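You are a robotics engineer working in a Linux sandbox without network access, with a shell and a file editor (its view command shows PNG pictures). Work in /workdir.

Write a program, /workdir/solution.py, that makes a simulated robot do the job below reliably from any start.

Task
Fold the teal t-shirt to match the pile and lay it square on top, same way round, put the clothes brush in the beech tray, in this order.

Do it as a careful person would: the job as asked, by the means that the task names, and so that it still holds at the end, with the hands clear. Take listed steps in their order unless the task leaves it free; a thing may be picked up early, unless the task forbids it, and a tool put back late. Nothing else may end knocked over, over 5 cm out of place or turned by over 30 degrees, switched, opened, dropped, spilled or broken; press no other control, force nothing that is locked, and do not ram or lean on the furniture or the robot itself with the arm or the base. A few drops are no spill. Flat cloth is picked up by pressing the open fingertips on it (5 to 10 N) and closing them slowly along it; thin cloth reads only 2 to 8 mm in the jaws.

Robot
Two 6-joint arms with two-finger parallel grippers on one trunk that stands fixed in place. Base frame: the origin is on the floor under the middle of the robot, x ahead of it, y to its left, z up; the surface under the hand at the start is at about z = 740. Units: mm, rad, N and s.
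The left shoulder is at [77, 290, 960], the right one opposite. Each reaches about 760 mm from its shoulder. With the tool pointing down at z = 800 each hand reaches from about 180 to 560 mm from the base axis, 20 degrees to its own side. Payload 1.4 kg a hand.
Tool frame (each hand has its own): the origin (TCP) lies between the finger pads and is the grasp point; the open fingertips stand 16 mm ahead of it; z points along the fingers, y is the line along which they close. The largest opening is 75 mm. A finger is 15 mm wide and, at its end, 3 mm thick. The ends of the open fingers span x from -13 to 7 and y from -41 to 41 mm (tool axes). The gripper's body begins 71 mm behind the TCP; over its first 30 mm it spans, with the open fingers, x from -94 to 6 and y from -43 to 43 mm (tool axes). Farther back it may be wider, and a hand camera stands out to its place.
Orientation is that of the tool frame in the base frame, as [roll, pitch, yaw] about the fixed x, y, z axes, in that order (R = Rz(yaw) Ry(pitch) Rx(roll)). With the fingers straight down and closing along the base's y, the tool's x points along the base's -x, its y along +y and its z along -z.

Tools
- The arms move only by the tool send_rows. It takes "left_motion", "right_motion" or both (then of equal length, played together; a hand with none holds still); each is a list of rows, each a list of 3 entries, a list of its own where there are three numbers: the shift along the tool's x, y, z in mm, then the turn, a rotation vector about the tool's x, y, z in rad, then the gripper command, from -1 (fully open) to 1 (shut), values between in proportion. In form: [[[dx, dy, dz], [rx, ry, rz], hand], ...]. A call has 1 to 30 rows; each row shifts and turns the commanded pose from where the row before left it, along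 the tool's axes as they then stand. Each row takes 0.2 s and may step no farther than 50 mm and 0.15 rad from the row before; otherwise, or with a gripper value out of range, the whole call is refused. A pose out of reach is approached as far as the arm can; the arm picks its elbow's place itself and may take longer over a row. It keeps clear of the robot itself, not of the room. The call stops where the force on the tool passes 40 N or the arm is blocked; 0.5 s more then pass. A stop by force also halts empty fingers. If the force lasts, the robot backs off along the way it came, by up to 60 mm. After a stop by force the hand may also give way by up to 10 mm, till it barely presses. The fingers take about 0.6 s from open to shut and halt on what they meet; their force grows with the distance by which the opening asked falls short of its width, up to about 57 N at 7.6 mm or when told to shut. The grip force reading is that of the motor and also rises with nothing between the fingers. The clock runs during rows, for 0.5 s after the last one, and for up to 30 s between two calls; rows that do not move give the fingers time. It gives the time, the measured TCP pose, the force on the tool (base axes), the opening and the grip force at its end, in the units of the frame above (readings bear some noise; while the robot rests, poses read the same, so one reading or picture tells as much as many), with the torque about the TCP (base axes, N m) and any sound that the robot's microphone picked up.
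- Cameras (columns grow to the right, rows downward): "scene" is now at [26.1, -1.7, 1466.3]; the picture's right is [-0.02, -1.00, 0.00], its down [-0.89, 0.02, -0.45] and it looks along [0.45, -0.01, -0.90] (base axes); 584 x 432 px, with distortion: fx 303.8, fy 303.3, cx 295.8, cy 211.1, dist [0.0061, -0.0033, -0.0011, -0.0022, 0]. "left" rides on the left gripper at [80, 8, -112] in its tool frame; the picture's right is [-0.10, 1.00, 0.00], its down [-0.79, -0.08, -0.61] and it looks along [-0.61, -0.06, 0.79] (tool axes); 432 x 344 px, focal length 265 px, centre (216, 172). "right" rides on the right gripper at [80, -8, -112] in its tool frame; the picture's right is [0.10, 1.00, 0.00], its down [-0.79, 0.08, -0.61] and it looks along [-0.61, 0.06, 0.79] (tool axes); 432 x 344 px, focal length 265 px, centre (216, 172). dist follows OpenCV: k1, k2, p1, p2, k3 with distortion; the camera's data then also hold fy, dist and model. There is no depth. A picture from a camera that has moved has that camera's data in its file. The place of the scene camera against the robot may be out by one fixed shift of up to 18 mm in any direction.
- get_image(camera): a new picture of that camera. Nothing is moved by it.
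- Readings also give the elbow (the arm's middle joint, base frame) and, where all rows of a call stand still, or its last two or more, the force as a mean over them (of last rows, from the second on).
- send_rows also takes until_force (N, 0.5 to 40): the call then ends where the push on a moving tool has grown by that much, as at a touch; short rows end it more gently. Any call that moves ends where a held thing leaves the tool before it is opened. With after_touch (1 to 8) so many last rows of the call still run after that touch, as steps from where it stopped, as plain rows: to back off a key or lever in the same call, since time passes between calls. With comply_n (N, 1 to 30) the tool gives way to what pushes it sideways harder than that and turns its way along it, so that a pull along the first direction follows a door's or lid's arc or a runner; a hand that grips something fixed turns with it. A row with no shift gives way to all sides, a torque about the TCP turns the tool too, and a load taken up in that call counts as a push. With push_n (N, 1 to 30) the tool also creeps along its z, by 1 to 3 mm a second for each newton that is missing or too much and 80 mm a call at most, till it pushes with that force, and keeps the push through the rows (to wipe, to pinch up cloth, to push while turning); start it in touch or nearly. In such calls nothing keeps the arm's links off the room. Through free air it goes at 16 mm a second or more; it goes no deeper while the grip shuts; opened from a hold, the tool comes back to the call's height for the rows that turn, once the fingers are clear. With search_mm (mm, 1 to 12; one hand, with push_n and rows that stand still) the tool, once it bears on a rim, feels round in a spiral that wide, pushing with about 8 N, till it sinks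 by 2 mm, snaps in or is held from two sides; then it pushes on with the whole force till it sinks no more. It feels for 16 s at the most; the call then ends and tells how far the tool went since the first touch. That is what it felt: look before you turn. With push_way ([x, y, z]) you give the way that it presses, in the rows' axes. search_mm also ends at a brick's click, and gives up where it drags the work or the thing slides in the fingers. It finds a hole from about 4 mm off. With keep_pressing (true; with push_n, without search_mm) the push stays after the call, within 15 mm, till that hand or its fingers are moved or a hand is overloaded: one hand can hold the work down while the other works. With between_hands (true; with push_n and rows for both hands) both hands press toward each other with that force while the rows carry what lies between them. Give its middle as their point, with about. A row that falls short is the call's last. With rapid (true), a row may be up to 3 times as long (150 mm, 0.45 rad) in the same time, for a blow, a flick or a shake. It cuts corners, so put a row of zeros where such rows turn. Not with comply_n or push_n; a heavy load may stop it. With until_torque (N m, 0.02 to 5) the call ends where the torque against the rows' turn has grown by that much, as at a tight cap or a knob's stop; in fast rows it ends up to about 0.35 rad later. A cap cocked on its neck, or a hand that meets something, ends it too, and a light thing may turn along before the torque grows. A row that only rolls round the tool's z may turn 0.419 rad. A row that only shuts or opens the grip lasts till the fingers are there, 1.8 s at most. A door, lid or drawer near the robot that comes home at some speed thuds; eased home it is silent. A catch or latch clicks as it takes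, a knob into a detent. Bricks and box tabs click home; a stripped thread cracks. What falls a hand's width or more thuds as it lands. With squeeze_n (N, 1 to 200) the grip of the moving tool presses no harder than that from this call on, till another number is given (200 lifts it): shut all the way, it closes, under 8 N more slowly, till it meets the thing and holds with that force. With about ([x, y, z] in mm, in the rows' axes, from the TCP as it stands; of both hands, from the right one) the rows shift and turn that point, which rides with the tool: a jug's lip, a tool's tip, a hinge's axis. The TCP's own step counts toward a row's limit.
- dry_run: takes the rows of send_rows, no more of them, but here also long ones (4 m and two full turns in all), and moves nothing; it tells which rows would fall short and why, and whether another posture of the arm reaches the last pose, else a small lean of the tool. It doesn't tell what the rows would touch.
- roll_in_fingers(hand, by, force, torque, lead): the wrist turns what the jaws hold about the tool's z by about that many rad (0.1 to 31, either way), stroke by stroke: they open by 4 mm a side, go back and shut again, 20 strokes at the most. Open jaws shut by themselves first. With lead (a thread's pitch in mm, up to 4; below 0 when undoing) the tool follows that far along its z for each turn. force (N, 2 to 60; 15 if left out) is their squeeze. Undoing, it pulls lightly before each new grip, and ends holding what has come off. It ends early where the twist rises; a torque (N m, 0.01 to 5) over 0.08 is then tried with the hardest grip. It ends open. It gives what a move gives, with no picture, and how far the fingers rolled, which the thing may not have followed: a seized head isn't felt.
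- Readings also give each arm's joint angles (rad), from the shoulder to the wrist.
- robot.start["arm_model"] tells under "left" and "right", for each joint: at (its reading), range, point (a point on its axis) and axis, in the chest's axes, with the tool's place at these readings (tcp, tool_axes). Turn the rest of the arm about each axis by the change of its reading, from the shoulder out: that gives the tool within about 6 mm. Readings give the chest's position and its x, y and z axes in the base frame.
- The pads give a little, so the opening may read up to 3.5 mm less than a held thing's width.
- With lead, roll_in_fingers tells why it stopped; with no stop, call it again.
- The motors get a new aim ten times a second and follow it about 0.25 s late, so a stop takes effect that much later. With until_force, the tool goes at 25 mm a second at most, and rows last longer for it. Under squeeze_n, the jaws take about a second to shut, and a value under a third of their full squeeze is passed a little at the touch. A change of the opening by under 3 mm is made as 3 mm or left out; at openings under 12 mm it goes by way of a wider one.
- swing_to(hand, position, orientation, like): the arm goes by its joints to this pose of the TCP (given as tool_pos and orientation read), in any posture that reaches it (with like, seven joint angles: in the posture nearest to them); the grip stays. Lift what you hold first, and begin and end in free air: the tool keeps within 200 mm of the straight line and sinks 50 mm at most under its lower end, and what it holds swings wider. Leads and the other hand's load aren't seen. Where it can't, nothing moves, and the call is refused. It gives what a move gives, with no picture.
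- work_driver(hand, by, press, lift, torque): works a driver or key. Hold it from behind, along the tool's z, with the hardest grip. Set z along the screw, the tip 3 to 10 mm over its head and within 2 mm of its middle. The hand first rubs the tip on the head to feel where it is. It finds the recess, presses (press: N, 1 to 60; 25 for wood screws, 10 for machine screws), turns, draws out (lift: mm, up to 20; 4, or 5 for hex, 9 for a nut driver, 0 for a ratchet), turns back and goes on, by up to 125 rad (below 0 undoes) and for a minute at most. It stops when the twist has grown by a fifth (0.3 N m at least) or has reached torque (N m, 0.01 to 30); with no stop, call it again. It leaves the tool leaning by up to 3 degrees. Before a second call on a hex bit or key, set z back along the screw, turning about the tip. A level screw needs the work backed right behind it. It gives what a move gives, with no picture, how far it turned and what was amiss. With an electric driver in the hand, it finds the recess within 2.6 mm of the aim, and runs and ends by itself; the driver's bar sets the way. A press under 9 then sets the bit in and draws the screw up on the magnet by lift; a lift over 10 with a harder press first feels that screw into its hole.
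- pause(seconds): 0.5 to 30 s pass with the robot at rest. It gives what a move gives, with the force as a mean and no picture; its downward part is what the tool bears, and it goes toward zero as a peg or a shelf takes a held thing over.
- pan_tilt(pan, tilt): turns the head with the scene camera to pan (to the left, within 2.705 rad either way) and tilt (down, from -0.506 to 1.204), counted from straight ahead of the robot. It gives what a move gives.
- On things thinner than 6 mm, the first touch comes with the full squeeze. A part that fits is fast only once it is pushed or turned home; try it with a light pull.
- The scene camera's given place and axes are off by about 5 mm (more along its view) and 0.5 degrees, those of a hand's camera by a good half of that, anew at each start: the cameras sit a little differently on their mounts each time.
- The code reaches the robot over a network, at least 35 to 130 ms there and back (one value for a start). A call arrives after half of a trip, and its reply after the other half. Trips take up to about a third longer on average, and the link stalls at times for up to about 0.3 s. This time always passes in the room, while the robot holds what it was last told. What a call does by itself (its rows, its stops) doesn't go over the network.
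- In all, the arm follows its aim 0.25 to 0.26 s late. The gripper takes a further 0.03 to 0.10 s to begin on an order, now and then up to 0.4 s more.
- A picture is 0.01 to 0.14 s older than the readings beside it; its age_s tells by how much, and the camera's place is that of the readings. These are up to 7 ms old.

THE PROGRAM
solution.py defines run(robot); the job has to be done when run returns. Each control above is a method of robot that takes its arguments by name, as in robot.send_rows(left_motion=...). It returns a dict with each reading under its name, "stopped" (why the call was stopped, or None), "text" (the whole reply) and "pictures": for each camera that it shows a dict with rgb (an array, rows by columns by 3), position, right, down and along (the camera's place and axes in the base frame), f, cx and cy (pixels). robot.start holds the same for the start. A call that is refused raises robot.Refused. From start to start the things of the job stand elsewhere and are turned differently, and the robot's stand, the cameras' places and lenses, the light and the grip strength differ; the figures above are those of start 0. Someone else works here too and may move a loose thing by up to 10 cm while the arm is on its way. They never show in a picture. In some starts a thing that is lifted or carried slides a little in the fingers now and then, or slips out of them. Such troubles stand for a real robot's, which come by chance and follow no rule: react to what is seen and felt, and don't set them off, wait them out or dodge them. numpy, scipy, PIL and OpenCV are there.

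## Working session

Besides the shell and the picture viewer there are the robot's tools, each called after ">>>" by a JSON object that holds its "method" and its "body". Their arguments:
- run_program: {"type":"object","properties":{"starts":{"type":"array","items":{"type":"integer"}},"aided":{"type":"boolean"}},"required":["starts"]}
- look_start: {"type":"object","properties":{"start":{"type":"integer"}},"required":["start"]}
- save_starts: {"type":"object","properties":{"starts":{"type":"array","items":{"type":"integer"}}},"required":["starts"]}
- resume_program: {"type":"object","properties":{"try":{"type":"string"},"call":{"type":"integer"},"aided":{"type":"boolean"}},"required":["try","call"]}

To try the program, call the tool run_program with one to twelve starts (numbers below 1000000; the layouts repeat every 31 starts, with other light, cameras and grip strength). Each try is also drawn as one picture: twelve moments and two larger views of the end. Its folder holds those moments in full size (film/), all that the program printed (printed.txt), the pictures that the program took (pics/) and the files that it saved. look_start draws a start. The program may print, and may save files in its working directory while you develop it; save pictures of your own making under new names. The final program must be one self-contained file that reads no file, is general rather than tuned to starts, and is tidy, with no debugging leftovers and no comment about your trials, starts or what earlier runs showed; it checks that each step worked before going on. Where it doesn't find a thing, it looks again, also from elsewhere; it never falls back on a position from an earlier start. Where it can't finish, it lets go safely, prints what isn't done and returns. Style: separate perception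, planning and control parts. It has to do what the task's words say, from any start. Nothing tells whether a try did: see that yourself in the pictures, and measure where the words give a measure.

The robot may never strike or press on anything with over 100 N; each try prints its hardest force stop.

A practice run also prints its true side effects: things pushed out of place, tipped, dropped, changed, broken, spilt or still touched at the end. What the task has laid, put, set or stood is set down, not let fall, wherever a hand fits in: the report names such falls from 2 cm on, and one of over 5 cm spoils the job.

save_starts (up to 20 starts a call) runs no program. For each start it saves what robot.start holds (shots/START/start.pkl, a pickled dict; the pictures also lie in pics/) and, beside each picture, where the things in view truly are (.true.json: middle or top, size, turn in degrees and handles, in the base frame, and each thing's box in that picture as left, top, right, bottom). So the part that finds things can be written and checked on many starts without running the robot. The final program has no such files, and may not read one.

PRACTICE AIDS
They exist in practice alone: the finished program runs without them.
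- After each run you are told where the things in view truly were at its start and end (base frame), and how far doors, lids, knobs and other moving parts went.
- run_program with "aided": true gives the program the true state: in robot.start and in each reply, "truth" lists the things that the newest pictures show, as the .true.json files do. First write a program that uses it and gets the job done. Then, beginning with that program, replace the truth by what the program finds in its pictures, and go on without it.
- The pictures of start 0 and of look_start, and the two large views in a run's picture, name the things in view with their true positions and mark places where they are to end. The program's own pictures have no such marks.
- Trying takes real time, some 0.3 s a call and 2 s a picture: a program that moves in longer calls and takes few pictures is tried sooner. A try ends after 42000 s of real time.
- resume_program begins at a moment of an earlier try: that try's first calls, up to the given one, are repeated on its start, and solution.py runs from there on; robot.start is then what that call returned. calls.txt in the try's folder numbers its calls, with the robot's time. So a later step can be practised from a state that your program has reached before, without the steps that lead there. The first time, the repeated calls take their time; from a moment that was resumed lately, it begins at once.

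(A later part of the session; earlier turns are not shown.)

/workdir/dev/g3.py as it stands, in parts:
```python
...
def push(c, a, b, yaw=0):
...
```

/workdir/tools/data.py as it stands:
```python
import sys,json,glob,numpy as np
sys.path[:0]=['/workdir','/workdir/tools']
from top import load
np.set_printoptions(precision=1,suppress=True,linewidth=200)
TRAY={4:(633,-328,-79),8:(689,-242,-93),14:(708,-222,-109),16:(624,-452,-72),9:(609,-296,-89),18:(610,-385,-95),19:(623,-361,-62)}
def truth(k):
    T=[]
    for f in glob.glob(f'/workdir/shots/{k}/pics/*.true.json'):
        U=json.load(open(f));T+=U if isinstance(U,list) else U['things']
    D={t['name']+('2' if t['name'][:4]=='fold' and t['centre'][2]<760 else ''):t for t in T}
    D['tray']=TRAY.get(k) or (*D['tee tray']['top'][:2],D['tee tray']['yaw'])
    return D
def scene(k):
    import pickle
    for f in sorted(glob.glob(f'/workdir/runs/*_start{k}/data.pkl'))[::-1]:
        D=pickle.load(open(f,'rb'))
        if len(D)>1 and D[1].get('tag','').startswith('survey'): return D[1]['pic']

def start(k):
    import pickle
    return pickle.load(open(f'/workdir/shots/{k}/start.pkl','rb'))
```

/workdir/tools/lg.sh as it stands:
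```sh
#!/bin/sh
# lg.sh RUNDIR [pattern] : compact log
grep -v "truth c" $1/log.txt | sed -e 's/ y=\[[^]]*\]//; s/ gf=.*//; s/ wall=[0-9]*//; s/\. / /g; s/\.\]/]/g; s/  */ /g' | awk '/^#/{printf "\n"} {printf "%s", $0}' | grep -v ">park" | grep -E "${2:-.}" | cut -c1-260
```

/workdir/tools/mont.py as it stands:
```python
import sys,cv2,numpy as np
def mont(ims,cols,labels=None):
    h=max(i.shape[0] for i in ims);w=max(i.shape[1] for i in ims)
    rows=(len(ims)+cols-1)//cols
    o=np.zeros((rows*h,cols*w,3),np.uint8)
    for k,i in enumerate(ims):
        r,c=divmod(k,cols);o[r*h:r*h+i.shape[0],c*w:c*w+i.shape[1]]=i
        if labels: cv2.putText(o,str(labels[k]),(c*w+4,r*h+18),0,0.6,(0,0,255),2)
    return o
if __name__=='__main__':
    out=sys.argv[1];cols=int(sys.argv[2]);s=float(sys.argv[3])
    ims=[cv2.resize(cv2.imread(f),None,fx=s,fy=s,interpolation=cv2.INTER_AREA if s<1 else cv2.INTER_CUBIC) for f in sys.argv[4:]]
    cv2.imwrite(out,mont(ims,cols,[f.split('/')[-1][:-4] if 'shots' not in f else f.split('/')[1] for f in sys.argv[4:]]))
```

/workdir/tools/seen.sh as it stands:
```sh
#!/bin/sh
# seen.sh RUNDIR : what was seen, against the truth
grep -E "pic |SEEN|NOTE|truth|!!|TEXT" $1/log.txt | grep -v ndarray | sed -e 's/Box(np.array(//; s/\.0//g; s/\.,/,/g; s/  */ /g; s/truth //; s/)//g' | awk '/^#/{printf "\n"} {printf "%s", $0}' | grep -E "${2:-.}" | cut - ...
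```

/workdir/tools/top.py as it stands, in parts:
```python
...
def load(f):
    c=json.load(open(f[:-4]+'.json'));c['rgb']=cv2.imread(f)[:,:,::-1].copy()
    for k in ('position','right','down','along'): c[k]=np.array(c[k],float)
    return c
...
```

View /workdir/v/a.png

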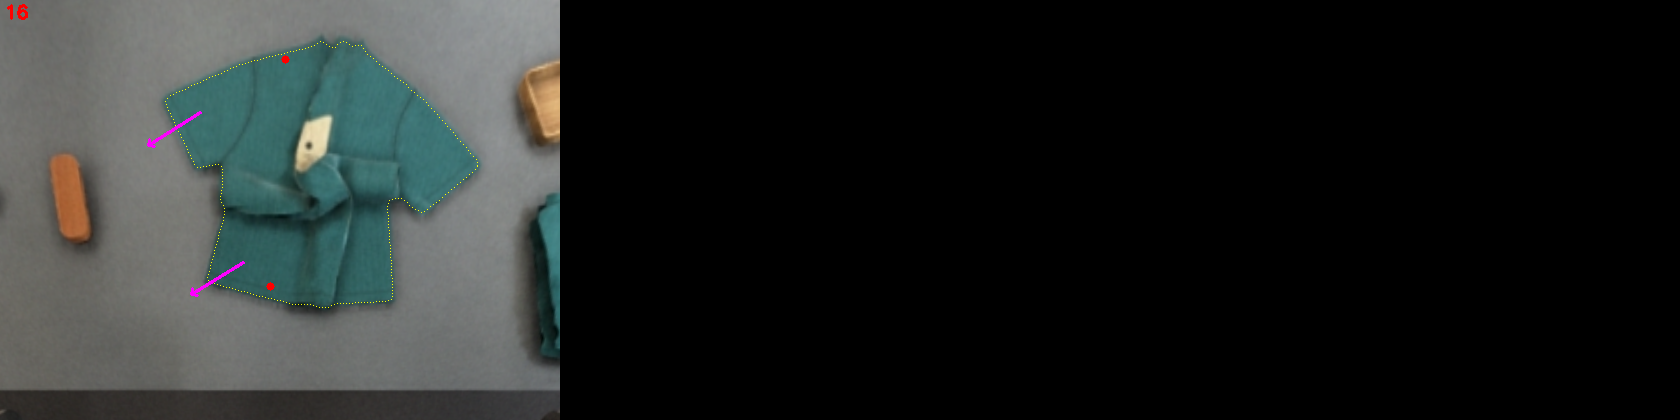

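>>> {"method": "run_program", "body": {"starts": [0,2,7,10,16,19,11,6,9,15,18,14], "aided": true}}

```text
start 0: the program ran to its end; ended at 271 s after 129 calls; force stops 0; side effects: none; picture: runs/039_start0/film.png
truly, at the start (base frame, mm): teal t-shirt middle [384.0, 37.0, 747.0], its own corners (two of the hem, then the upper outer ends) [[220.0, 198.0, 742.0], [202.0, -86.0, 742.0], [418.0, -202.0, 743.0], [496.0, 262.0, 743.0]], the middle of its top edge [573.0, 9.0, 746.0], 67% lying open; clothes brush middle [303.0, 333.0, 756.0], turned 114.0 degrees; tee tray top [519.0, -367.0, 745.0], turned -95.0 degrees; folded teal t-shirt middle [306.0, -395.0, 771.0], turned -91.0 degrees; folded teal t-shirt middle [303.0, -392.0, 750.0], turned -93.0 degrees
truly, at the end (base frame, mm): teal t-shirt middle [314.0, -384.0, 794.0], its own corners (two of the hem, then the upper outer ends) [[436.0, -359.0, 786.0], [395.0, -485.0, 789.0], [374.0, -340.0, 791.0], [371.0, -440.0, 792.0]], the middle of its top edge [432.0, -394.0, 783.0], 27% lying open; clothes brush middle [517.0, -374.0, 761.0], turned -5.0 degrees; tee tray top [519.0, -367.0, 745.0], turned -95.0 degrees; folded teal t-shirt middle [320.0, -392.0, 771.0], turned -95.0 degrees; folded teal t-shirt middle [323.0, -392.0, 750.0], turned -93.0 degrees; beech tray middle [519.0, -367.0, 752.0], turned -95.0 degrees; wheel knob middle [420.0, 530.0, 749.0], turned -90.0 degrees; yellow slider middle [422.0, 602.0, 757.0], turned -102.0 degrees

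start 2: the program ran to its end; ended at 271 s after 128 calls; force stops 0; side effects: none; picture: runs/039_start2/film.png
truly, at the start (base frame, mm): teal t-shirt middle [422.0, 66.0, 747.0], its own corners (two of the hem, then the upper outer ends) [[260.0, 229.0, 742.0], [238.0, -55.0, 742.0], [453.0, -174.0, 742.0], [537.0, 290.0, 742.0]], the middle of its top edge [611.0, 35.0, 746.0], 67% lying open; clothes brush middle [289.0, 319.0, 756.0], turned -147.0 degrees; tee tray top [524.0, -376.0, 745.0], turned -88.0 degrees; folded teal t-shirt middle [313.0, -376.0, 771.0], turned -87.0 degrees; folded teal t-shirt middle [311.0, -371.0, 750.0], turned -90.0 degrees; beech tray middle [524.0, -376.0, 752.0], turned -88.0 degrees
truly, at the end (base frame, mm): teal t-shirt middle [314.0, -344.0, 793.0], its own corners (two of the hem, then the upper outer ends) [[426.0, -299.0, 786.0], [411.0, -396.0, 787.0], [380.0, -262.0, 788.0], [368.0, -379.0, 797.0]], the middle of its top edge [435.0, -304.0, 785.0], 27% lying open; clothes brush middle [283.0, 531.0, 756.0], turned -10.0 degrees; tee tray top [524.0, -376.0, 745.0], turned -88.0 degrees; folded teal t-shirt middle [326.0, -371.0, 771.0], turned -84.0 degrees; wheel knob middle [420.0, 530.0, 749.0], turned -90.0 degrees; beech tray middle [524.0, -376.0, 752.0], turned -88.0 degrees; yellow slider middle [422.0, 602.0, 757.0], turned -102.0 degrees
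Stopped: the pile could not be put back.
Not done: fold the t-shirt and lay it on the pile.
Not done: put the clothes brush in the tray.

start 7: the program ran to its end; ended at 282 s after 141 calls; force stops 0; side effects: none; picture: runs/039_start7/film.png
truly, at the start (base frame, mm): teal t-shirt middle [425.0, 80.0, 747.0], its own corners (two of the hem, then the upper outer ends) [[264.0, 245.0, 742.0], [239.0, -38.0, 743.0], [454.0, -159.0, 744.0], [541.0, 303.0, 743.0]], the middle of its top edge [614.0, 46.0, 746.0], 66% lying open; clothes brush middle [424.0, 396.0, 756.0], turned 6.0 degrees; tee tray top [550.0, -203.0, 745.0], turned -100.0 degrees; wheel knob middle [420.0, 580.0, 749.0], turned -90.0 degrees; folded teal t-shirt middle [307.0, -304.0, 771.0], turned -89.0 degrees; folded teal t-shirt middle [304.0, -301.0, 750.0], turned -92.0 degrees; yellow slider middle [422.0, 652.0, 757.0], turned -102.0 degrees; red slider middle [422.0, 735.0, 757.0], turned -82.0 degrees; stop peg middle [495.0, 680.0, 755.0], turned -90.0 degrees; beech tray middle [550.0, -203.0, 752.0], turned -100.0 degrees; blue slider middle [422.0, 818.0, 757.0], turned -85.0 degrees
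truly, at the end (base frame, mm): teal t-shirt middle [311.0, -292.0, 793.0], its own corners (two of the hem, then the upper outer ends) [[411.0, -282.0, 793.0], [412.0, -350.0, 789.0], [368.0, -246.0, 792.0], [365.0, -334.0, 794.0]], the middle of its top edge [434.0, -303.0, 783.0], 28% lying open; clothes brush middle [399.0, 1.0, 756.0], turned -90.0 degrees; tee tray top [550.0, -203.0, 745.0], turned -100.0 degrees; folded teal t-shirt middle [327.0, -300.0, 750.0], turned -91.0 degrees; wheel knob middle [420.0, 580.0, 749.0], turned -90.0 degrees; beech tray middle [550.0, -203.0, 752.0], turned -100.0 degrees
Stopped: the brush does not lie in the tray.
Not done: put the clothes brush in the tray.

start 10: the program ran to its end; ended at 253 s after 123 calls; force stops 0; side effects: none; picture: runs/039_start10/film.png
truly, at the start (base frame, mm): teal t-shirt middle [380.0, 161.0, 747.0], its own corners (two of the hem, then the upper outer ends) [[215.0, 321.0, 742.0], [199.0, 37.0, 742.0], [416.0, -78.0, 742.0], [490.0, 387.0, 742.0]], the middle of its top edge [570.0, 134.0, 746.0], 66% lying open; clothes brush middle [310.0, 463.0, 756.0], turned -21.0 degrees; tee tray top [531.0, -172.0, 745.0], turned -100.0 degrees; folded teal t-shirt middle [312.0, -294.0, 771.0], turned -88.0 degrees; folded teal t-shirt middle [309.0, -290.0, 750.0], turned -91.0 degrees; beech tray middle [531.0, -172.0, 752.0], turned -100.0 degrees
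truly, at the end (base frame, mm): teal t-shirt middle [323.0, -283.0, 795.0], its own corners (two of the hem, then the upper outer ends) [[433.0, -249.0, 786.0], [429.0, -350.0, 790.0], [382.0, -237.0, 794.0], [383.0, -328.0, 795.0]], the middle of its top edge [440.0, -298.0, 784.0], 27% lying open; clothes brush middle [529.0, -163.0, 761.0], turned -11.0 degrees; tee tray top [531.0, -172.0, 745.0], turned -100.0 degrees; folded teal t-shirt middle [329.0, -294.0, 771.0], turned -92.0 degrees; folded teal t-shirt middle [337.0, -288.0, 750.0], turned -90.0 degrees; beech tray middle [531.0, -172.0, 752.0], turned -100.0 degrees

start 16: the program ran to its end; ended at 266 s after 133 calls; force stops 0; side effects: none; picture: runs/039_start16/film.png
truly, at the start (base frame, mm): teal t-shirt middle [509.0, -53.0, 747.0], its own corners (two of the hem, then the upper outer ends) [[351.0, 114.0, 742.0], [322.0, -169.0, 742.0], [534.0, -293.0, 742.0], [629.0, 168.0, 742.0]], the middle of its top edge [697.0, -88.0, 746.0], 67% lying open; clothes brush middle [460.0, 302.0, 756.0], turned -80.0 degrees; wheel knob middle [470.0, 430.0, 749.0], turned -90.0 degrees; yellow slider middle [472.0, 502.0, 757.0], turned -102.0 degrees; red slider middle [472.0, 585.0, 757.0], turned -82.0 degrees; folded teal t-shirt middle [357.0, -476.0, 771.0], turned -87.0 degrees; stop peg middle [545.0, 530.0, 755.0], turned -90.0 degrees; folded teal t-shirt middle [356.0, -471.0, 750.0], turned -89.0 degrees; blue slider middle [472.0, 668.0, 757.0], turned -85.0 degrees; treat wheel middle [570.0, 630.0, 749.0], turned -90.0 degrees
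truly, at the end (base frame, mm): teal t-shirt middle [366.0, -465.0, 794.0], its own corners (two of the hem, then the upper outer ends) [[470.0, -447.0, 787.0], [463.0, -522.0, 791.0], [422.0, -418.0, 791.0], [409.0, -519.0, 798.0]], the middle of its top edge [488.0, -475.0, 783.0], 28% lying open; clothes brush middle [631.0, -463.0, 761.0], turned -160.0 degrees; tee tray top [624.0, -452.0, 745.0], turned -72.0 degrees; folded teal t-shirt middle [377.0, -475.0, 771.0], turned -95.0 degrees; folded teal t-shirt middle [381.0, -470.0, 750.0], turned -89.0 degrees; wheel knob middle [470.0, 430.0, 749.0], turned -90.0 degrees; yellow slider middle [472.0, 502.0, 757.0], turned -102.0 degrees

start 19: the program ran to its end; ended at 84 s after 62 calls; force stops 0; side effects: none; picture: runs/039_start19/film.png
truly, at the start (base frame, mm): teal t-shirt middle [464.0, -69.0, 747.0], its own corners (two of the hem, then the upper outer ends) [[301.0, 93.0, 742.0], [281.0, -191.0, 742.0], [496.0, -308.0, 742.0], [577.0, 156.0, 742.0]], the middle of its top edge [653.0, -98.0, 746.0], 66% lying open; clothes brush middle [366.0, 276.0, 756.0], turned -103.0 degrees; folded teal t-shirt middle [362.0, -475.0, 771.0], turned -91.0 degrees; folded teal t-shirt middle [359.0, -473.0, 750.0], turned -94.0 degrees; beech tray middle [623.0, -361.0, 752.0], turned -62.0 degrees; wheel knob middle [470.0, 430.0, 749.0], turned -90.0 degrees
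truly, at the end (base frame, mm): teal t-shirt middle [464.0, -69.0, 747.0], its own corners (two of the hem, then the upper outer ends) [[301.0, 93.0, 742.0], [281.0, -191.0, 742.0], [496.0, -308.0, 742.0], [577.0, 156.0, 742.0]], the middle of its top edge [653.0, -98.0, 746.0], 66% lying open; clothes brush middle [322.0, 323.0, 759.0], turned -65.0 degrees; tee tray top [623.0, -361.0, 745.0], turned -62.0 degrees; folded teal t-shirt middle [362.0, -475.0, 771.0], turned -91.0 degrees; folded teal t-shirt middle [359.0, -473.0, 750.0], turned -94.0 degrees; wheel knob middle [470.0, 430.0, 749.0], turned -90.0 degrees; yellow slider middle [472.0, 502.0, 757.0], turned -102.0 degrees
Stopped: the brush could not be moved out of the way.
Not done: fold the t-shirt and lay it on the pile.
Not done: put the clothes brush in the tray.

start 11: the program ran to its end; ended at 301 s after 142 calls; force stops 0; side effects: none; picture: runs/039_start11/film.png
truly, at the start (base frame, mm): teal t-shirt middle [516.0, 96.0, 747.0], its own corners (two of the hem, then the upper outer ends) [[355.0, 260.0, 742.0], [332.0, -24.0, 742.0], [546.0, -144.0, 742.0], [632.0, 320.0, 742.0]], the middle of its top edge [705.0, 65.0, 746.0], 67% lying open; clothes brush middle [431.0, 441.0, 756.0], turned -138.0 degrees; tee tray top [664.0, -284.0, 745.0], turned -102.0 degrees; folded teal t-shirt middle [411.0, -302.0, 771.0], turned -91.0 degrees; folded teal t-shirt middle [408.0, -300.0, 750.0], turned -93.0 degrees
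truly, at the end (base frame, mm): teal t-shirt middle [400.0, -291.0, 792.0], its own corners (two of the hem, then the upper outer ends) [[501.0, -228.0, 798.0], [500.0, -338.0, 790.0], [455.0, -275.0, 787.0], [450.0, -348.0, 796.0]], the middle of its top edge [525.0, -316.0, 782.0], 29% lying open; clothes brush middle [665.0, -292.0, 761.0], turned 165.0 degrees; tee tray top [664.0, -284.0, 745.0], turned -102.0 degrees; folded teal t-shirt middle [408.0, -302.0, 750.0], turned -92.0 degrees

start 6: the program ran to its end; ended at 252 s after 122 calls; force stops 0; side effects: none; picture: runs/039_start6/film.png
truly, at the start (base frame, mm): teal t-shirt middle [453.0, 49.0, 747.0], its own corners (two of the hem, then the upper outer ends) [[303.0, 223.0, 742.0], [261.0, -59.0, 742.0], [467.0, -193.0, 742.0], [583.0, 264.0, 742.0]], the middle of its top edge [639.0, 5.0, 746.0], 67% lying open; clothes brush middle [281.0, 395.0, 756.0], turned 95.0 degrees; tee tray top [619.0, -286.0, 745.0], turned -120.0 degrees; folded teal t-shirt middle [310.0, -354.0, 771.0], turned -92.0 degrees; folded teal t-shirt middle [307.0, -353.0, 750.0], turned -95.0 degrees; wheel knob middle [420.0, 530.0, 749.0], turned -90.0 degrees; beech tray middle [619.0, -286.0, 752.0], turned -120.0 degrees
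truly, at the end (base frame, mm): teal t-shirt middle [315.0, -338.0, 794.0], its own corners (two of the hem, then the upper outer ends) [[423.0, -330.0, 787.0], [407.0, -418.0, 786.0], [374.0, -271.0, 790.0], [367.0, -398.0, 794.0]], the middle of its top edge [439.0, -352.0, 783.0], 28% lying open; clothes brush middle [629.0, -279.0, 761.0], turned 152.0 degrees; tee tray top [619.0, -286.0, 745.0], turned -120.0 degrees; folded teal t-shirt middle [322.0, -356.0, 771.0], turned -97.0 degrees; folded teal t-shirt middle [328.0, -354.0, 750.0], turned -94.0 degrees; wheel knob middle [420.0, 530.0, 749.0], turned -90.0 degrees; yellow slider middle [422.0, 602.0, 757.0], turned -102.0 degrees

start 9: the program ran to its end; ended at 267 s after 131 calls; force stops 0; side effects: tp knob was pushed out of place; picture: runs/039_start9/film.png
truly, at the start (base frame, mm): teal t-shirt middle [384.0, -13.0, 747.0], its own corners (two of the hem, then the upper outer ends) [[220.0, 148.0, 742.0], [202.0, -136.0, 742.0], [418.0, -252.0, 743.0], [496.0, 212.0, 743.0]], the middle of its top edge [573.0, -41.0, 746.0], 67% lying open; clothes brush middle [549.0, 315.0, 756.0], turned 99.0 degrees; wheel knob middle [420.0, 480.0, 749.0], turned -90.0 degrees; yellow slider middle [422.0, 552.0, 757.0], turned -102.0 degrees; folded teal t-shirt middle [312.0, -393.0, 771.0], turned -84.0 degrees; red slider middle [422.0, 635.0, 757.0], turned -82.0 degrees; folded teal t-shirt middle [312.0, -386.0, 750.0], turned -86.0 degrees; stop peg middle [495.0, 580.0, 755.0], turned -90.0 degrees; blue slider middle [422.0, 718.0, 757.0], turned -85.0 degrees; treat wheel middle [520.0, 680.0, 749.0], turned -90.0 degrees; beech tray middle [609.0, -296.0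, 752.0], turned -89.0 degrees
truly, at the end (base frame, mm): teal t-shirt middle [319.0, -379.0, 793.0], its own corners (two of the hem, then the upper outer ends) [[426.0, -362.0, 789.0], [421.0, -427.0, 789.0], [372.0, -311.0, 791.0], [373.0, -421.0, 795.0]], the middle of its top edge [441.0, -375.0, 783.0], 28% lying open; clothes brush middle [609.0, -307.0, 761.0], turned -162.0 degrees; tee tray top [607.0, -296.0, 745.0], turned -88.0 degrees; folded teal t-shirt middle [325.0, -387.0, 771.0], turned -88.0 degrees; folded teal t-shirt middle [334.0, -380.0, 750.0], turned -86.0 degrees; yellow slider middle [422.0, 552.0, 757.0], turned -102.0 degrees; wheel knob middle [251.0, 589.0, 749.0], turned -79.0 degrees
Stopped: an arm could not follow its way.
Not done: put the clothes brush in the tray.

start 15: the program ran to its end; ended at 280 s after 135 calls; force stops 0; side effects: none; picture: runs/039_start15/film.png
truly, at the start (base frame, mm): teal t-shirt middle [370.0, -20.0, 747.0], its own corners (two of the hem, then the upper outer ends) [[203.0, 137.0, 742.0], [190.0, -147.0, 742.0], [409.0, -259.0, 742.0], [478.0, 207.0, 742.0]], the middle of its top edge [560.0, -45.0, 746.0], 66% lying open; clothes brush middle [351.0, 287.0, 756.0], turned 56.0 degrees; tee tray top [617.0, -312.0, 745.0], turned -53.0 degrees; folded teal t-shirt middle [301.0, -420.0, 771.0], turned -88.0 degrees; folded teal t-shirt middle [298.0, -415.0, 750.0], turned -91.0 degrees; wheel knob middle [420.0, 480.0, 749.0], turned -90.0 degrees
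truly, at the end (base frame, mm): teal t-shirt middle [286.0, -407.0, 794.0], its own corners (two of the hem, then the upper outer ends) [[391.0, -374.0, 788.0], [381.0, -465.0, 789.0], [339.0, -359.0, 791.0], [335.0, -463.0, 796.0]], the middle of its top edge [410.0, -411.0, 783.0], 28% lying open; clothes brush middle [624.0, -324.0, 761.0], turned 35.0 degrees; tee tray top [617.0, -312.0, 745.0], turned -53.0 degrees; folded teal t-shirt middle [292.0, -421.0, 771.0], turned -93.0 degrees; folded teal t-shirt middle [304.0, -414.0, 750.0], turned -90.0 degrees; wheel knob middle [420.0, 480.0, 749.0], turned -90.0 degrees; yellow slider middle [422.0, 552.0, 757.0], turned -102.0 degrees

start 18: the program ran to its end; ended at 265 s after 130 calls; force stops 0; side effects: none; picture: runs/039_start18/film.png
truly, at the start (base frame, mm): teal t-shirt middle [384.0, -13.0, 747.0], its own corners (two of the hem, then the upper outer ends) [[220.0, 148.0, 742.0], [202.0, -136.0, 742.0], [418.0, -252.0, 743.0], [496.0, 212.0, 743.0]], the middle of its top edge [573.0, -41.0, 746.0], 67% lying open; clothes brush middle [454.0, 258.0, 756.0], turned 87.0 degrees; wheel knob middle [420.0, 480.0, 749.0], turned -90.0 degrees; folded teal t-shirt middle [305.0, -397.0, 771.0], turned -89.0 degrees; yellow slider middle [422.0, 552.0, 757.0], turned -102.0 degrees; folded teal t-shirt middle [302.0, -393.0, 750.0], turned -92.0 degrees; red slider middle [422.0, 635.0, 757.0], turned -82.0 degrees; stop peg middle [495.0, 580.0, 755.0], turned -90.0 degrees; blue slider middle [422.0, 718.0, 757.0], turned -85.0 degrees; beech tray middle [610.0, -385.0, 752.0], turned -95.0 degrees; treat wheel middle [520.0, 680.0, 749.0], turned -90.0 degrees
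truly, at the end (base frame, mm): teal t-shirt middle [292.0, -382.0, 795.0], its own corners (two of the hem, then the upper outer ends) [[390.0, -342.0, 789.0], [413.0, -428.0, 787.0], [333.0, -300.0, 795.0], [350.0, -423.0, 799.0]], the middle of its top edge [411.0, -354.0, 783.0], 27% lying open; clothes brush middle [392.0, 0.0, 765.0], turned 90.0 degrees; tee tray top [361.0, -34.0, 745.0], turned -133.0 degrees; folded teal t-shirt middle [300.0, -389.0, 771.0], turned -79.0 degrees; folded teal t-shirt middle [309.0, -380.0, 750.0], turned -78.0 degrees; wheel knob middle [420.0, 480.0, 749.0], turned -90.0 degrees; yellow slider middle [422.0, 552.0, 757.0], turned -102.0 degrees

start 14: the program ran to its end; ended at 247 s after 119 calls; force stops 0; side effects: none; picture: runs/039_start14/film.png
truly, at the start (base frame, mm): teal t-shirt middle [453.0, 79.0, 747.0], its own corners (two of the hem, then the upper outer ends) [[290.0, 241.0, 742.0], [270.0, -43.0, 742.0], [486.0, -160.0, 742.0], [566.0, 304.0, 742.0]], the middle of its top edge [642.0, 50.0, 746.0], 66% lying open; clothes brush middle [371.0, 373.0, 756.0], turned -37.0 degrees; folded teal t-shirt middle [361.0, -311.0, 771.0], turned -89.0 degrees; folded teal t-shirt middle [358.0, -307.0, 750.0], turned -91.0 degrees; wheel knob middle [470.0, 580.0, 749.0], turned -90.0 degrees
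truly, at the end (base frame, mm): teal t-shirt middle [352.0, -300.0, 793.0], its own corners (two of the hem, then the upper outer ends) [[457.0, -291.0, 787.0], [439.0, -366.0, 790.0], [410.0, -262.0, 791.0], [413.0, -344.0, 794.0]], the middle of its top edge [478.0, -314.0, 783.0], 29% lying open; clothes brush middle [721.0, -211.0, 761.0], turned -6.0 degrees; tee tray top [708.0, -222.0, 745.0], turned -109.0 degrees; folded teal t-shirt middle [368.0, -306.0, 750.0], turned -91.0 degrees
```

```bash
cd /workdir
python3 tools/rep.py 039; echo; for k in 7 19 18; do echo "== $k"; sh tools/seen.sh runs/039_start$k "brush" | sed 's/folded \[[^]]*\] -*[0-9]*//g; s/, (118, 43//g; s/pic //' | cut -c1-260 | tail -14; done
```

```text
0: r2.4 l2.7 l2.4 r3.7 | strip 98 103 109 102 gap 24 | top L109 R104 a102,100 fold L103 R73 a-107,-114 neck 112 8 hem 113 83 z43
      berth 3 3 -4 drag -1 -0 0 back 33 189 2/36 192 6 end 14 3 -4/20 1 0 brush 7 -1 0 0 
2: r2.2 r2.6 l3.0 l4.0 r3.0 | strip 115 76 105 79 gap 25 | top L110 R46 a121,125 fold L114 R52 a-122,-114 neck 115 55 hem 107 82 z45
      berth 5 1 -3 drag 0 0 0 back 37 183 -3 end 13 4 3 brush -915 -209 -5 0 
6: r5.6 l3.5 l3.1 r4.5 | strip 106 82 100 91 gap 26 | top L117 R80 a101,109 fold L102 R61 a-118,-115 neck 116 18 hem 97 92 z47
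      berth 7 3 -3 drag 0 0 0 back 7 137 -5/9 140 2 end 12 -2 -5/21 1 1 brush -11 5 0 0 
7: r4.8 l4.2 l4.8 r4.4 | strip 125 71 98 91 gap 26 | top L108 R104 a88,96 fold L107 R79 a-121,-115 neck 107 -1 hem 84 86 z43
      berth 5 4 -3 drag 0 0 0 back 18 91 -3/24 97 4 end 20 4 -2 brush -175 -184 -5 0 
9: r5.1 l2.9 l5.4 r4.1 | strip 97 96 101 94 gap 24 | top L110 R94 a103,112 fold L96 R82 a-121,-93 neck 116 8 hem 102 95 z46
      berth 5 1 -3 drag 0 0 0 back 37 190 -5/38 191 -1 end 14 5 -4/22 4 0 brush -299 -209 -5 0 TEXT5
10: r2.9 l2.9 l4.0 r4.3 | strip 118 72 113 93 gap 23 | top L116 R98 a95,102 fold L105 R64 a-108,-114 neck 111 -0 hem 102 102 z42
      berth 4 3 -4 drag 4 3 -4 back 21 88 -6/26 89 0 end 17 -1 -4/28 2 1 brush -9 -4 0 0 
11: r3.3 l2.7 l2.7 r5.1 | strip 60 93 138 53 gap 19 | top L100 R50 a114,134 fold L111 R86 a-122,-115 neck 119 7 hem 83 98 z40
      berth 11 3 -5 drag 0 0 0 back -47 104 65/-58 113 69 end -5 -4 -7/0 -2 1 brush 8 3 0 0 
14: r3.2 l2.4 l3.8 r3.3 | strip 101 90 106 93 gap 23 | top L98 R115 a109,90 fold L113 R74 a-115,-126 neck 110 -6 hem 89 72 z39
      berth 5 0 -3 drag 0 0 0 back 4 97 -7/9 99 1 end 7 5 -2 brush -15 9 0 0 
15: r4.6 l4.0 l6.6 r4.3 | strip 154 42 111 92 gap 32 | top L117 R95 a100,109 fold L117 R76 a-116,-94 neck 117 16 hem 96 91 z45
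      berth 7 4 -3 drag 0 0 0 back 31 207 -9/33 207 -3 end -9 -1 -5/6 1 1 brush 14 -2 0 0 
16: r5.0 l3.6 l2.6 r3.3 | strip 73 110 95 106 gap 22 | top L109 R99 a98,104 fold L105 R86 a-119,-108 neck 111 10 hem 90 90 z42
      berth 4 1 -4 drag 0 0 0 back 13 264 -5/11 267 3 end 20 -0 -8/25 1 0 brush 13 3 0 0 
18: r2.6 l2.9 l4.3 r4.1 | strip 96 94 94 99 gap 31 | top L113 R86 a96,115 fold L103 R78 a-114,-98 neck 116 13 hem 97 103 z50
      berth 7 3 -3 drag 0 0 0 back 18 200 -4/17 198 0 end -5 8 10/7 13 14 brush -46 -1 4 0 
19:  | strip 642 -165 567 -165 gap -92 | top L642 R-165 a195,120 fold L567 R-165 a-71,120 neck 284 382 hem -71 -86 z10
      berth -3 2 -3 drag 0 0 0 back 0 0 0/0 0 0 end 0 0 0/0 0 0 brush -745 55 -2 74 

== 7
#113 scene put_brush_in_tray clothes [399, 1, 756] 0  NOTE find_brush [399, -1], 0.5 SEEN brush [399, -1], 0.5 SEEN tray [552, -203], 80.2, (191, 102
#115 right put_brush_in_tray>shift_brush>grasp_brush NOTE find_brush NoneType
#117 scene put_brush_in_tray clothes [399, 1, 756] 0  NOTE find_brush [399, -1], 0.6 SEEN brush [399, -1], 0.6 SEEN tray [552, -203], 80.1, (191, 102
#119 right put_brush_in_tray>shift_brush>grasp_brush NOTE find_brush NoneType
#121 scene put_brush_in_tray clothes [399, 1, 756] 0  NOTE find_brush [399, -1], 0.3 SEEN brush [399, -1], 0.3 SEEN tray [551, -203], 80.1, (191, 102
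#123 right put_brush_in_tray>shift_brush>grasp_brush NOTE find_brush NoneType
#125 scene put_brush_in_tray clothes [399, 1, 756] 0  NOTE find_brush [399, -1], 0.2 SEEN brush [399, -1], 0.2 SEEN tray [551, -203], 80.2, (191, 102
#127 right put_brush_in_tray>shift_brush>grasp_brush NOTE find_brush NoneType
#129 scene put_brush_in_tray clothes [399, 1, 756] 0  NOTE find_brush [399, -1], 0.2 SEEN brush [399, -1], 0.2 SEEN tray [552, -204], 80.3, (191, 102
#131 right put_brush_in_tray>shift_brush>grasp_brush NOTE find_brush NoneType
#133 scene put_brush_in_tray clothes [399, 1, 756] 0  NOTE find_brush [399, -1], 0.4 SEEN brush [399, -1], 0.4 SEEN tray [552, -203], 80.1, (191, 102
#135 right put_brush_in_tray>shift_brush>grasp_brush NOTE find_brush NoneType
#137 scene put_brush_in_tray clothes [399, 1, 756] 0  NOTE find_brush [399, -1], 0.5 SEEN brush [399, -1], 0.5 SEEN tray [552, -203], 80.3, (191, 102
#139 right put_brush_in_tray>shift_brush>grasp_brush NOTE find_brush NoneType
== 19
#3 scene survey clothes [366, 276, 756] -13   SEEN pile [362, -478], -2, (234, 204 SEEN tray [625, -361], -62.1, (191, 102 NOTE find_brush [368, 277], -12.4 SEEN brush [368, 277], -12.4 NOTE plan_strip [434, 167], 77, (460, 216 NOTE plan_brush_rest [287,
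#34 scene survey>calibrate_hands>see_shirt clothes [366, 276, 756] -13   NOTE find_brush [367, 277], -11.8 SEEN brush [367, 277], -11.8
#36 left survey>shift_brush>grasp_brush NOTE find_brush [362, 277], -12.3
#40 left survey>shift_brush>grasp_brush NOTE find_brush NoneType
#42 scene survey clothes [322, 323, 759] 25   NOTE find_brush [325, 317], 30.2 SEEN brush [325, 317], 30.2
#44 left survey>shift_brush>grasp_brush NOTE find_brush NoneType
#46 scene survey clothes [322, 323, 759] 25   NOTE find_brush [325, 316], 33.8 SEEN brush [325, 316], 33.8
#48 left survey>shift_brush>grasp_brush NOTE find_brush NoneType
#50 scene survey clothes [322, 323, 759] 25   NOTE find_brush [325, 317], 32.5 SEEN brush [325, 317], 32.5
#52 left survey>shift_brush>grasp_brush NOTE find_brush NoneType
#54 scene survey clothes [322, 323, 759] 25   NOTE find_brush [324, 317], 29.6 SEEN brush [324, 317], 29.6
#56 left survey>shift_brush>grasp_brush NOTE find_brush NoneType
#58 scene survey clothes [322, 323, 759] 25   NOTE find_brush [324, 317], 29.8 SEEN brush [324, 317], 29.8
#60 left survey>shift_brush>grasp_brush NOTE find_brush NoneType
== 18
#3 scene survey clothes [454, 258, 756] 177   SEEN pile [304, -398], -0.4, (234, 204 SEEN tray [612, -387], 84.9, (191, 102 NOTE find_brush [457, 258], -3.5 SEEN brush [457, 258], -3.5 NOTE plan_strip [434, 177], 77, (460, 216 NOTE plan_brush_rest [285, 5
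#34 scene survey>calibrate_hands>see_shirt clothes [454, 258, 756] 177   NOTE find_brush [457, 258], -3.5 SEEN brush [457, 258], -3.5
#36 left survey>shift_brush>grasp_brush NOTE find_brush [452, 256], -2.3
#43 scene survey clothes [279, 540, 756] 260   NOTE find_brush [280, 542], 80.2 SEEN brush [280, 542], 80.2
#108 scene return_pile>push_pile>see_pile clothes [279, 540, 756] 260   SEEN pile [310, -402], 3.8, (234, 204 NOTE find_brush [280, 542], 80 SEEN brush [280, 542], 80 SEEN tray [611, -387], 84.8, (191, 102
#110 left put_brush_in_tray>shift_brush>grasp_brush NOTE find_brush [284, 537], 82.4
#117 scene put_brush_in_tray clothes [398, 2, 756] 179   NOTE find_brush [399, 1], -0.5 SEEN brush [399, 1], -0.5 SEEN tray [611, -387], 84.9, (191, 102
#119 right put_brush_in_tray>shift_brush>grasp_brush NOTE find_brush [395, -1], -1.1
#123 right put_brush_in_tray>shift_brush NOTE follow_tray NoneType
#129 scene put_brush_in_tray clothes [392, 0, 765] 180   NOTE find_brush [399, -0], -1.5 SEEN brush [399, -0], -1.5 SEEN tray [363, -33], 46.7, (191, 102
```

```bash
cd /workdir; sh tools/lg.sh runs/039_start19 brush | head -6 | cut -c1-230; echo; sh tools/lg.sh runs/039_start9 "brush" | cut -c1-330; grep TEXT runs/039_start9/log.txt | cut -c1-260; echo; sh tools/seen.sh runs/039_start2 "return|onto" | sed 's/pic scene.*756\]//' | cut -c1-200;  sh tools/seen.sh runs/039_start11 "return|onto" | sed 's/pic scene.*756\]//' | cut -c1-200; sh tools/seen.sh runs/039_start18 "return|onto" | sed 's/pic scene.*756\]//' | cut -c1-200
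```

```text
#3 pic scene survey truth folded [362.0, -475.0, 771.0] -1.0 truth folded [359.0, -473.0, 750.0] -4.0 SEEN pile Box(np.array([362., -478]), -2.0, (234, 204)) SEEN tray Box(np.array([625., -361]), -62.1, (191, 102)) NOTE find_brush
#34 pic scene survey>calibrate_hands>see_shirt truth folded [362.0, -475.0, 771.0] -1.0 truth folded [359.0, -473.0, 750.0] -4.0 SEEN t-shirt ndarray NOTE find_brush Box(np.array([367., 277]), -11.8, (118, 43)) SEEN brush Box(np.a
#35 survey>shift_brush>grasp_brush t=50.8  l tip=[365 277 821] err=[-3 -0 -1] rot=0 z=[-0 0 -1] F=[-2 0 1] op=75.0
#36 pic left survey>shift_brush>grasp_brush NOTE find_brush Box(np.array([362., 277]), -12.3, (118, 43))
#37 survey>shift_brush>grasp_brush t=54.1  l tip=[361 275 752] err=[-2 -2 -0] rot=0 z=[-0 0 -1] F=[-1 -1 -1] op=0.0
#38 survey>shift_brush>grasp_brush>let_go t=56.1  l tip=[362 275 812] err=[-0 -2 -0] rot=0 z=[-0 -0 -1] F=[ 0 -1 -1] op=75.0

#3 pic scene survey truth folded [312.0, -393.0, 771.0] 6.0 truth folded [312.0, -386.0, 750.0] 4.0 SEEN pile Box(np.array([315., -394]), 4.5, (234, 204)) SEEN tray Box(np.array([616., -295]), -87.8, (191, 102)) NOTE find_brush Box(np.array([551., 317]), 10.8,
#34 pic scene survey>calibrate_hands>see_shirt truth folded [312.0, -393.0, 771.0] 6.0 truth folded [312.0, -386.0, 750.0] 4.0 SEEN t-shirt ndarray NOTE find_brush Box(np.array([551., 317]), 10.8, (118, 43)) SEEN brush Box(np.array([551., 317]), 10.8, (118, 43
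#35 survey>shift_brush>grasp_brush t=49.6  l tip=[546 320 818] err=[-4 3 -4] rot=1 z=[ 0.04 0.01 -1 ] F=[-5 -0 -1] op=75.0
#36 pic left survey>shift_brush>grasp_brush NOTE find_brush Box(np.array([536., 314]), 5.6, (118, 43))
#37 survey>shift_brush>grasp_brush t=53.5  l tip=[535 313 750] err=[-2 -2 -2] rot=0 z=[-0 0 -1] F=[-0 0 -0] op=39.4
#38 survey>shift_brush t=54.3  l tip=[531 311 752] err=[ -4 -1 -12] rot=1 z=[-0.02 0 -1 ] F=[ 1 -0 -2] op=39.4
#39 survey>shift_brush t=57.6  l tip=[283 531 765] err=[-2 1 0] rot=0 z=[-0 0 -1] F=[ 2 3 -2] op=39.3
#40 survey>shift_brush t=58.8  l tip=[283 531 752] err=[-2 1 2] rot=0 z=[ 0 -0 -1] F=[0 0 3] op=39.4
#41 survey>shift_brush>let_go t=61.0  l tip=[284 530 819] err=[-1 0 -1] rot=0 z=[-0 -0.01 -1 ] F=[-0 -0 -1] op=57.5
#43 pic scene survey truth folded [312.0, -393.0, 771.0] 6.0 truth folded [312.0, -386.0, 750.0] 4.0 NOTE find_brush Box(np.array([284., 551]), 78.4, (118, 43)) SEEN brush Box(np.array([284., 551]), 78.4, (118, 43)) SEEN t-shirt ndarray
#108 pic scene return_pile>push_pile>see_pile truth folded [325.0, -387.0, 771.0] 2.0 truth folded [334.0, -380.0, 750.0] 4.0 SEEN pile Box(np.array([325., -397]), 5.1, (234, 204)) NOTE find_brush Box(np.array([284., 551]), 78.4, (118, 43)) SEEN brush Box(np.a
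#109 put_brush_in_tray>shift_brush>grasp_brush t=223.9  l tip=[283 552 823] err=[-1 1 1] rot=1 z=[ 0.01 0 -1 ] F=[-2 -1 1] op=74.8
#110 pic left put_brush_in_tray>shift_brush>grasp_brush NOTE find_brush Box(np.array([285., 550]), 80.8, (118, 43))
#111 put_brush_in_tray>shift_brush>grasp_brush t=227.4  l tip=[281 549 752] err=[-3 -0 -0] rot=0 z=[ 0 -0 -1] F=[-0 -2 2] op=39.3
#112 put_brush_in_tray>shift_brush t=228.1  l tip=[277 545 758] err=[-4 -4 -7] rot=1 z=[-0.01 -0.02 -1 ] F=[ 1 2 -3] op=39.3
#113 put_brush_in_tray>shift_brush t=233.5  l tip=[397 2 766] err=[-3 2 -1] rot=1 z=[-0.01 0.01 -1 ] F=[-4 3 -1] op=39.3
#114 put_brush_in_tray>shift_brush t=234.7  l tip=[398 -0 752] err=[-2 -0 1] rot=0 z=[-0 0 -1] F=[ 1 -0 1] op=39.3
#115 put_brush_in_tray>shift_brush>let_go t=236.8  l tip=[397 2 819] err=[-4 2 -2] rot=0 z=[-0.01 0 -1 ] F=[-1 1 -2] op=57.5
#117 pic scene put_brush_in_tray truth folded [325.0, -387.0, 771.0] 2.0 truth folded [334.0, -380.0, 750.0] 4.0 NOTE find_brush Box(np.array([398., 1]), 0.2, (118, 43)) SEEN brush Box(np.array([398., 1]), 0.2, (118, 43)) SEEN tray Box(np.array([616., -295]), 
#118 put_brush_in_tray>shift_brush>grasp_brush t=243.0  r tip=[398 0 825] err=[-0 -1 3] rot=1 z=[ 0.01 -0 -1 ] F=[-4 -4 0] op=75.0
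#119 pic right put_brush_in_tray>shift_brush>grasp_brush NOTE find_brush Box(np.array([395., -2]), -1.3, (118, 43))
#120 put_brush_in_tray>shift_brush>grasp_brush t=246.7  r tip=[394 -1 752] err=[-0 1 0] rot=1 z=[ 0 -0 -1] F=[-1 -1 0] op=39.3
#121 put_brush_in_tray>shift_brush t=247.5  r tip=[388 -5 755] err=[ -6 -4 -12] rot=2 z=[-0.02 -0.02 -1 ] F=[ 0 -0 -2] op=39.3
#122 put_brush_in_tray>shift_brush t=251.4  r tip=[ 615 -298 795] err=[-1 -3 0] rot=2 z=[ 0.16 0 -0.99] F=[ 2 1 -0] op=39.3
#123 pic right put_brush_in_tray>shift_brush NOTE follow_tray Box(np.array([609., -295]), -90.0, (191, 102))
#124 put_brush_in_tray>shift_brush t=255.5  r tip=[ 615 -292 794] err=[ 5 3 35] rot=137 z=[ 0.19 -0.64 -0.75] F=[7 3 1] op=39.3 TEXT ['right hand out of reach, approached as far as the arm can: row 16 (row 16: joint 6 at its end (1 is at the shoulder); short b
#125 put_brush_in_tray>shift_brush t=256.3  r tip=[ 614 -291 793] err=[ 5 4 34] rot=137 z=[ 0.19 -0.64 -0.75] F=[3 1 2] op=39.3 TEXT ['right hand out of reach, approached as far as the arm can: row 1 (row 1: joint 6 at its end (1 is at the shoulder); short by 
#126 put_brush_in_tray>shift_brush t=257.0  r tip=[ 614 -291 793] err=[ 5 4 34] rot=137 z=[ 0.19 -0.64 -0.75] F=[3 1 2] op=39.3 TEXT ['right hand out of reach, approached as far as the arm can: row 1 (row 1: joint 6 at its end (1 is at the shoulder); short by 
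#127 put_brush_in_tray>shift_brush t=257.8  r tip=[ 614 -291 794] err=[ 5 5 35] rot=137 z=[ 0.19 -0.64 -0.75] F=[6 2 0] op=39.3 TEXT ['right hand out of reach, approached as far as the arm can: row 1 (row 1: joint 6 at its end (1 is at the shoulder); short by 
   TEXT ['right hand out of reach, approached as far as the arm can: row 16 (row 16: joint 6 at its end (1 is at the shoulder); short by 2.0 mm and 0.07 rad)']
   TEXT ['right hand out of reach, approached as far as the arm can: row 1 (row 1: joint 6 at its end (1 is at the shoulder); short by 3.0 mm and 0.105 rad)']
   TEXT ['right hand out of reach, approached as far as the arm can: row 1 (row 1: joint 6 at its end (1 is at the shoulder); short by 4.0 mm and 0.105 rad)']
   TEXT ['right hand out of reach, approached as far as the arm can: row 1 (row 1: joint 6 at its end (1 is at the shoulder); short by 4.0 mm and 0.105 rad)']
   TEXT ["stopped in row 2 (right hand): the force on the tool changed by as much as was asked; the commanded pose now lies on the row's line, as far along as the tool got"]

#83 pic left fold_onto_pile>take_cloth
#84 pic right fold_onto_pile>take_cloth !! strain fold_onto_pile>carry_cloth 0.17 {} {'left': [233, -242, 802], 'right': [376, -286, 802]}
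#90  80 folded [333, -164, 771] 74 SEEN pile [323, -163], 80.8, (234, 204 !! strain return_pile 0 {'left': 13, 'right': 0} {'left': [207, -65, 750], 'right': [442, -266, 746]}
#99  80 folded [340, -191, 771] 0 SEEN pile [347, -184], -2.7, (234, 204 NOTE plan_arcs [[-98, -14], [-98, 19]]
#106  80 folded [317, -264, 771] -21 folded [322, -264, 750] -19 SEEN pile [326, -257], -21.5, (234, 204 NOTE plan_arcs [[-61, 20], [-61, 3]]
#112  80 folded [316, -270, 771] -16 folded [321, -272, 750] -15 SEEN pile [324, -263], -16.4, (234, 204 NOTE plan_arcs [[-114, 20]]
#118  80 folded [314, -295, 771] -3 SEEN pile [319, -291], 2.3, (234, 204
#127  80 folded [326, -371, 771] 6 SEEN pile [330, -367], 7.1, (234, 204
#90 pic left fold_onto_pile>take_cloth
#91 pic right fold_onto_pile>take_cloth
#97  80 folded [351, -192, 771] 79 folded [350, -181, 750] 74 SEEN pile [348, -194], 77.3, (234, 204
#103  80 folded [366, -197, 771] 64 folded [356, -184, 750] 66 SEEN pile [360, -198], 66.1, (234, 204
#111  80 folded [406, -223, 771] -11 folded [408, -221, 750] -4 SEEN pile [407, -214], -12.7, (234, 204 NOTE plan_arcs [[-43, 15], [-43, -3]]
#121  80 folded [406, -306, 771] -8 folded [408, -302, 750] -2 SEEN pile [409, -301], -9.9, (234, 204 NOTE find_brush [296, 531], 79.2, (118, 43 SEEN brush [296, 531], 79.2, (118, 43 SEEN tray [668, -
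#80 pic left fold_onto_pile>take_cloth
#81 pic right fold_onto_pile>take_cloth !! strain fold_onto_pile>carry_cloth 04 {} {'left': [322, 23, 871], 'right': [467, -13, 871]} !! strain fold_onto_pile>carry_cloth 03 {} {'left': [316, 3, 875],
#87  260 folded [345, -168, 771] 77 folded [344, -161, 750] 74 SEEN pile [344, -173], 77.8, (234, 204
#96  260 folded [320, -197, 771] -3 folded [326, -196, 750] -2 SEEN pile [323, -205], -1.4, (234, 204 NOTE plan_arcs [[-97, -9], [-97, 10]]
#108  260 folded [313, -391, 771] -2 folded [319, -390, 750] -2 SEEN pile [310, -402], 3.8, (234, 204 NOTE find_brush [280, 542], 80, (118, 43 SEEN brush [280, 542], 80, (118, 43 SEEN tray [611, -387]
```

```bash
cd /workdir && cat > tools/pics.py <<'E'
"""pics.py RUN_start:n ... : raw pictures by call number"""
import sys,pickle,cv2,numpy as np;sys.path.insert(0,'/workdir/tools')
from mont import mont
ims=[];C={}
for a in sys.argv[2:]:
    r,k,n=a.split(':');D=C.setdefault((r,k),pickle.load(open(f'/workdir/runs/{r}_start{k}/data.pkl','rb')))
    im=next(x for x in D if x['n']==int(n))['pic']['rgb'];im=np.array(im,'u1')[:,:,::-1]
    ims.append(cv2.resize(im,(432,344)) if im.shape[1]!=432 else im.copy())
cv2.imwrite('/workdir/v/a.png',mont(ims,int(sys.argv[1]),[a[4:] for a in sys.argv[2:]]))
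E
python3 tools/pics.py 4 039:7:115 039:19:36 039:19:40 039:19:44 039:18:123 039:18:129 039:19:42 039:9:43
```

```text
(no output)
```

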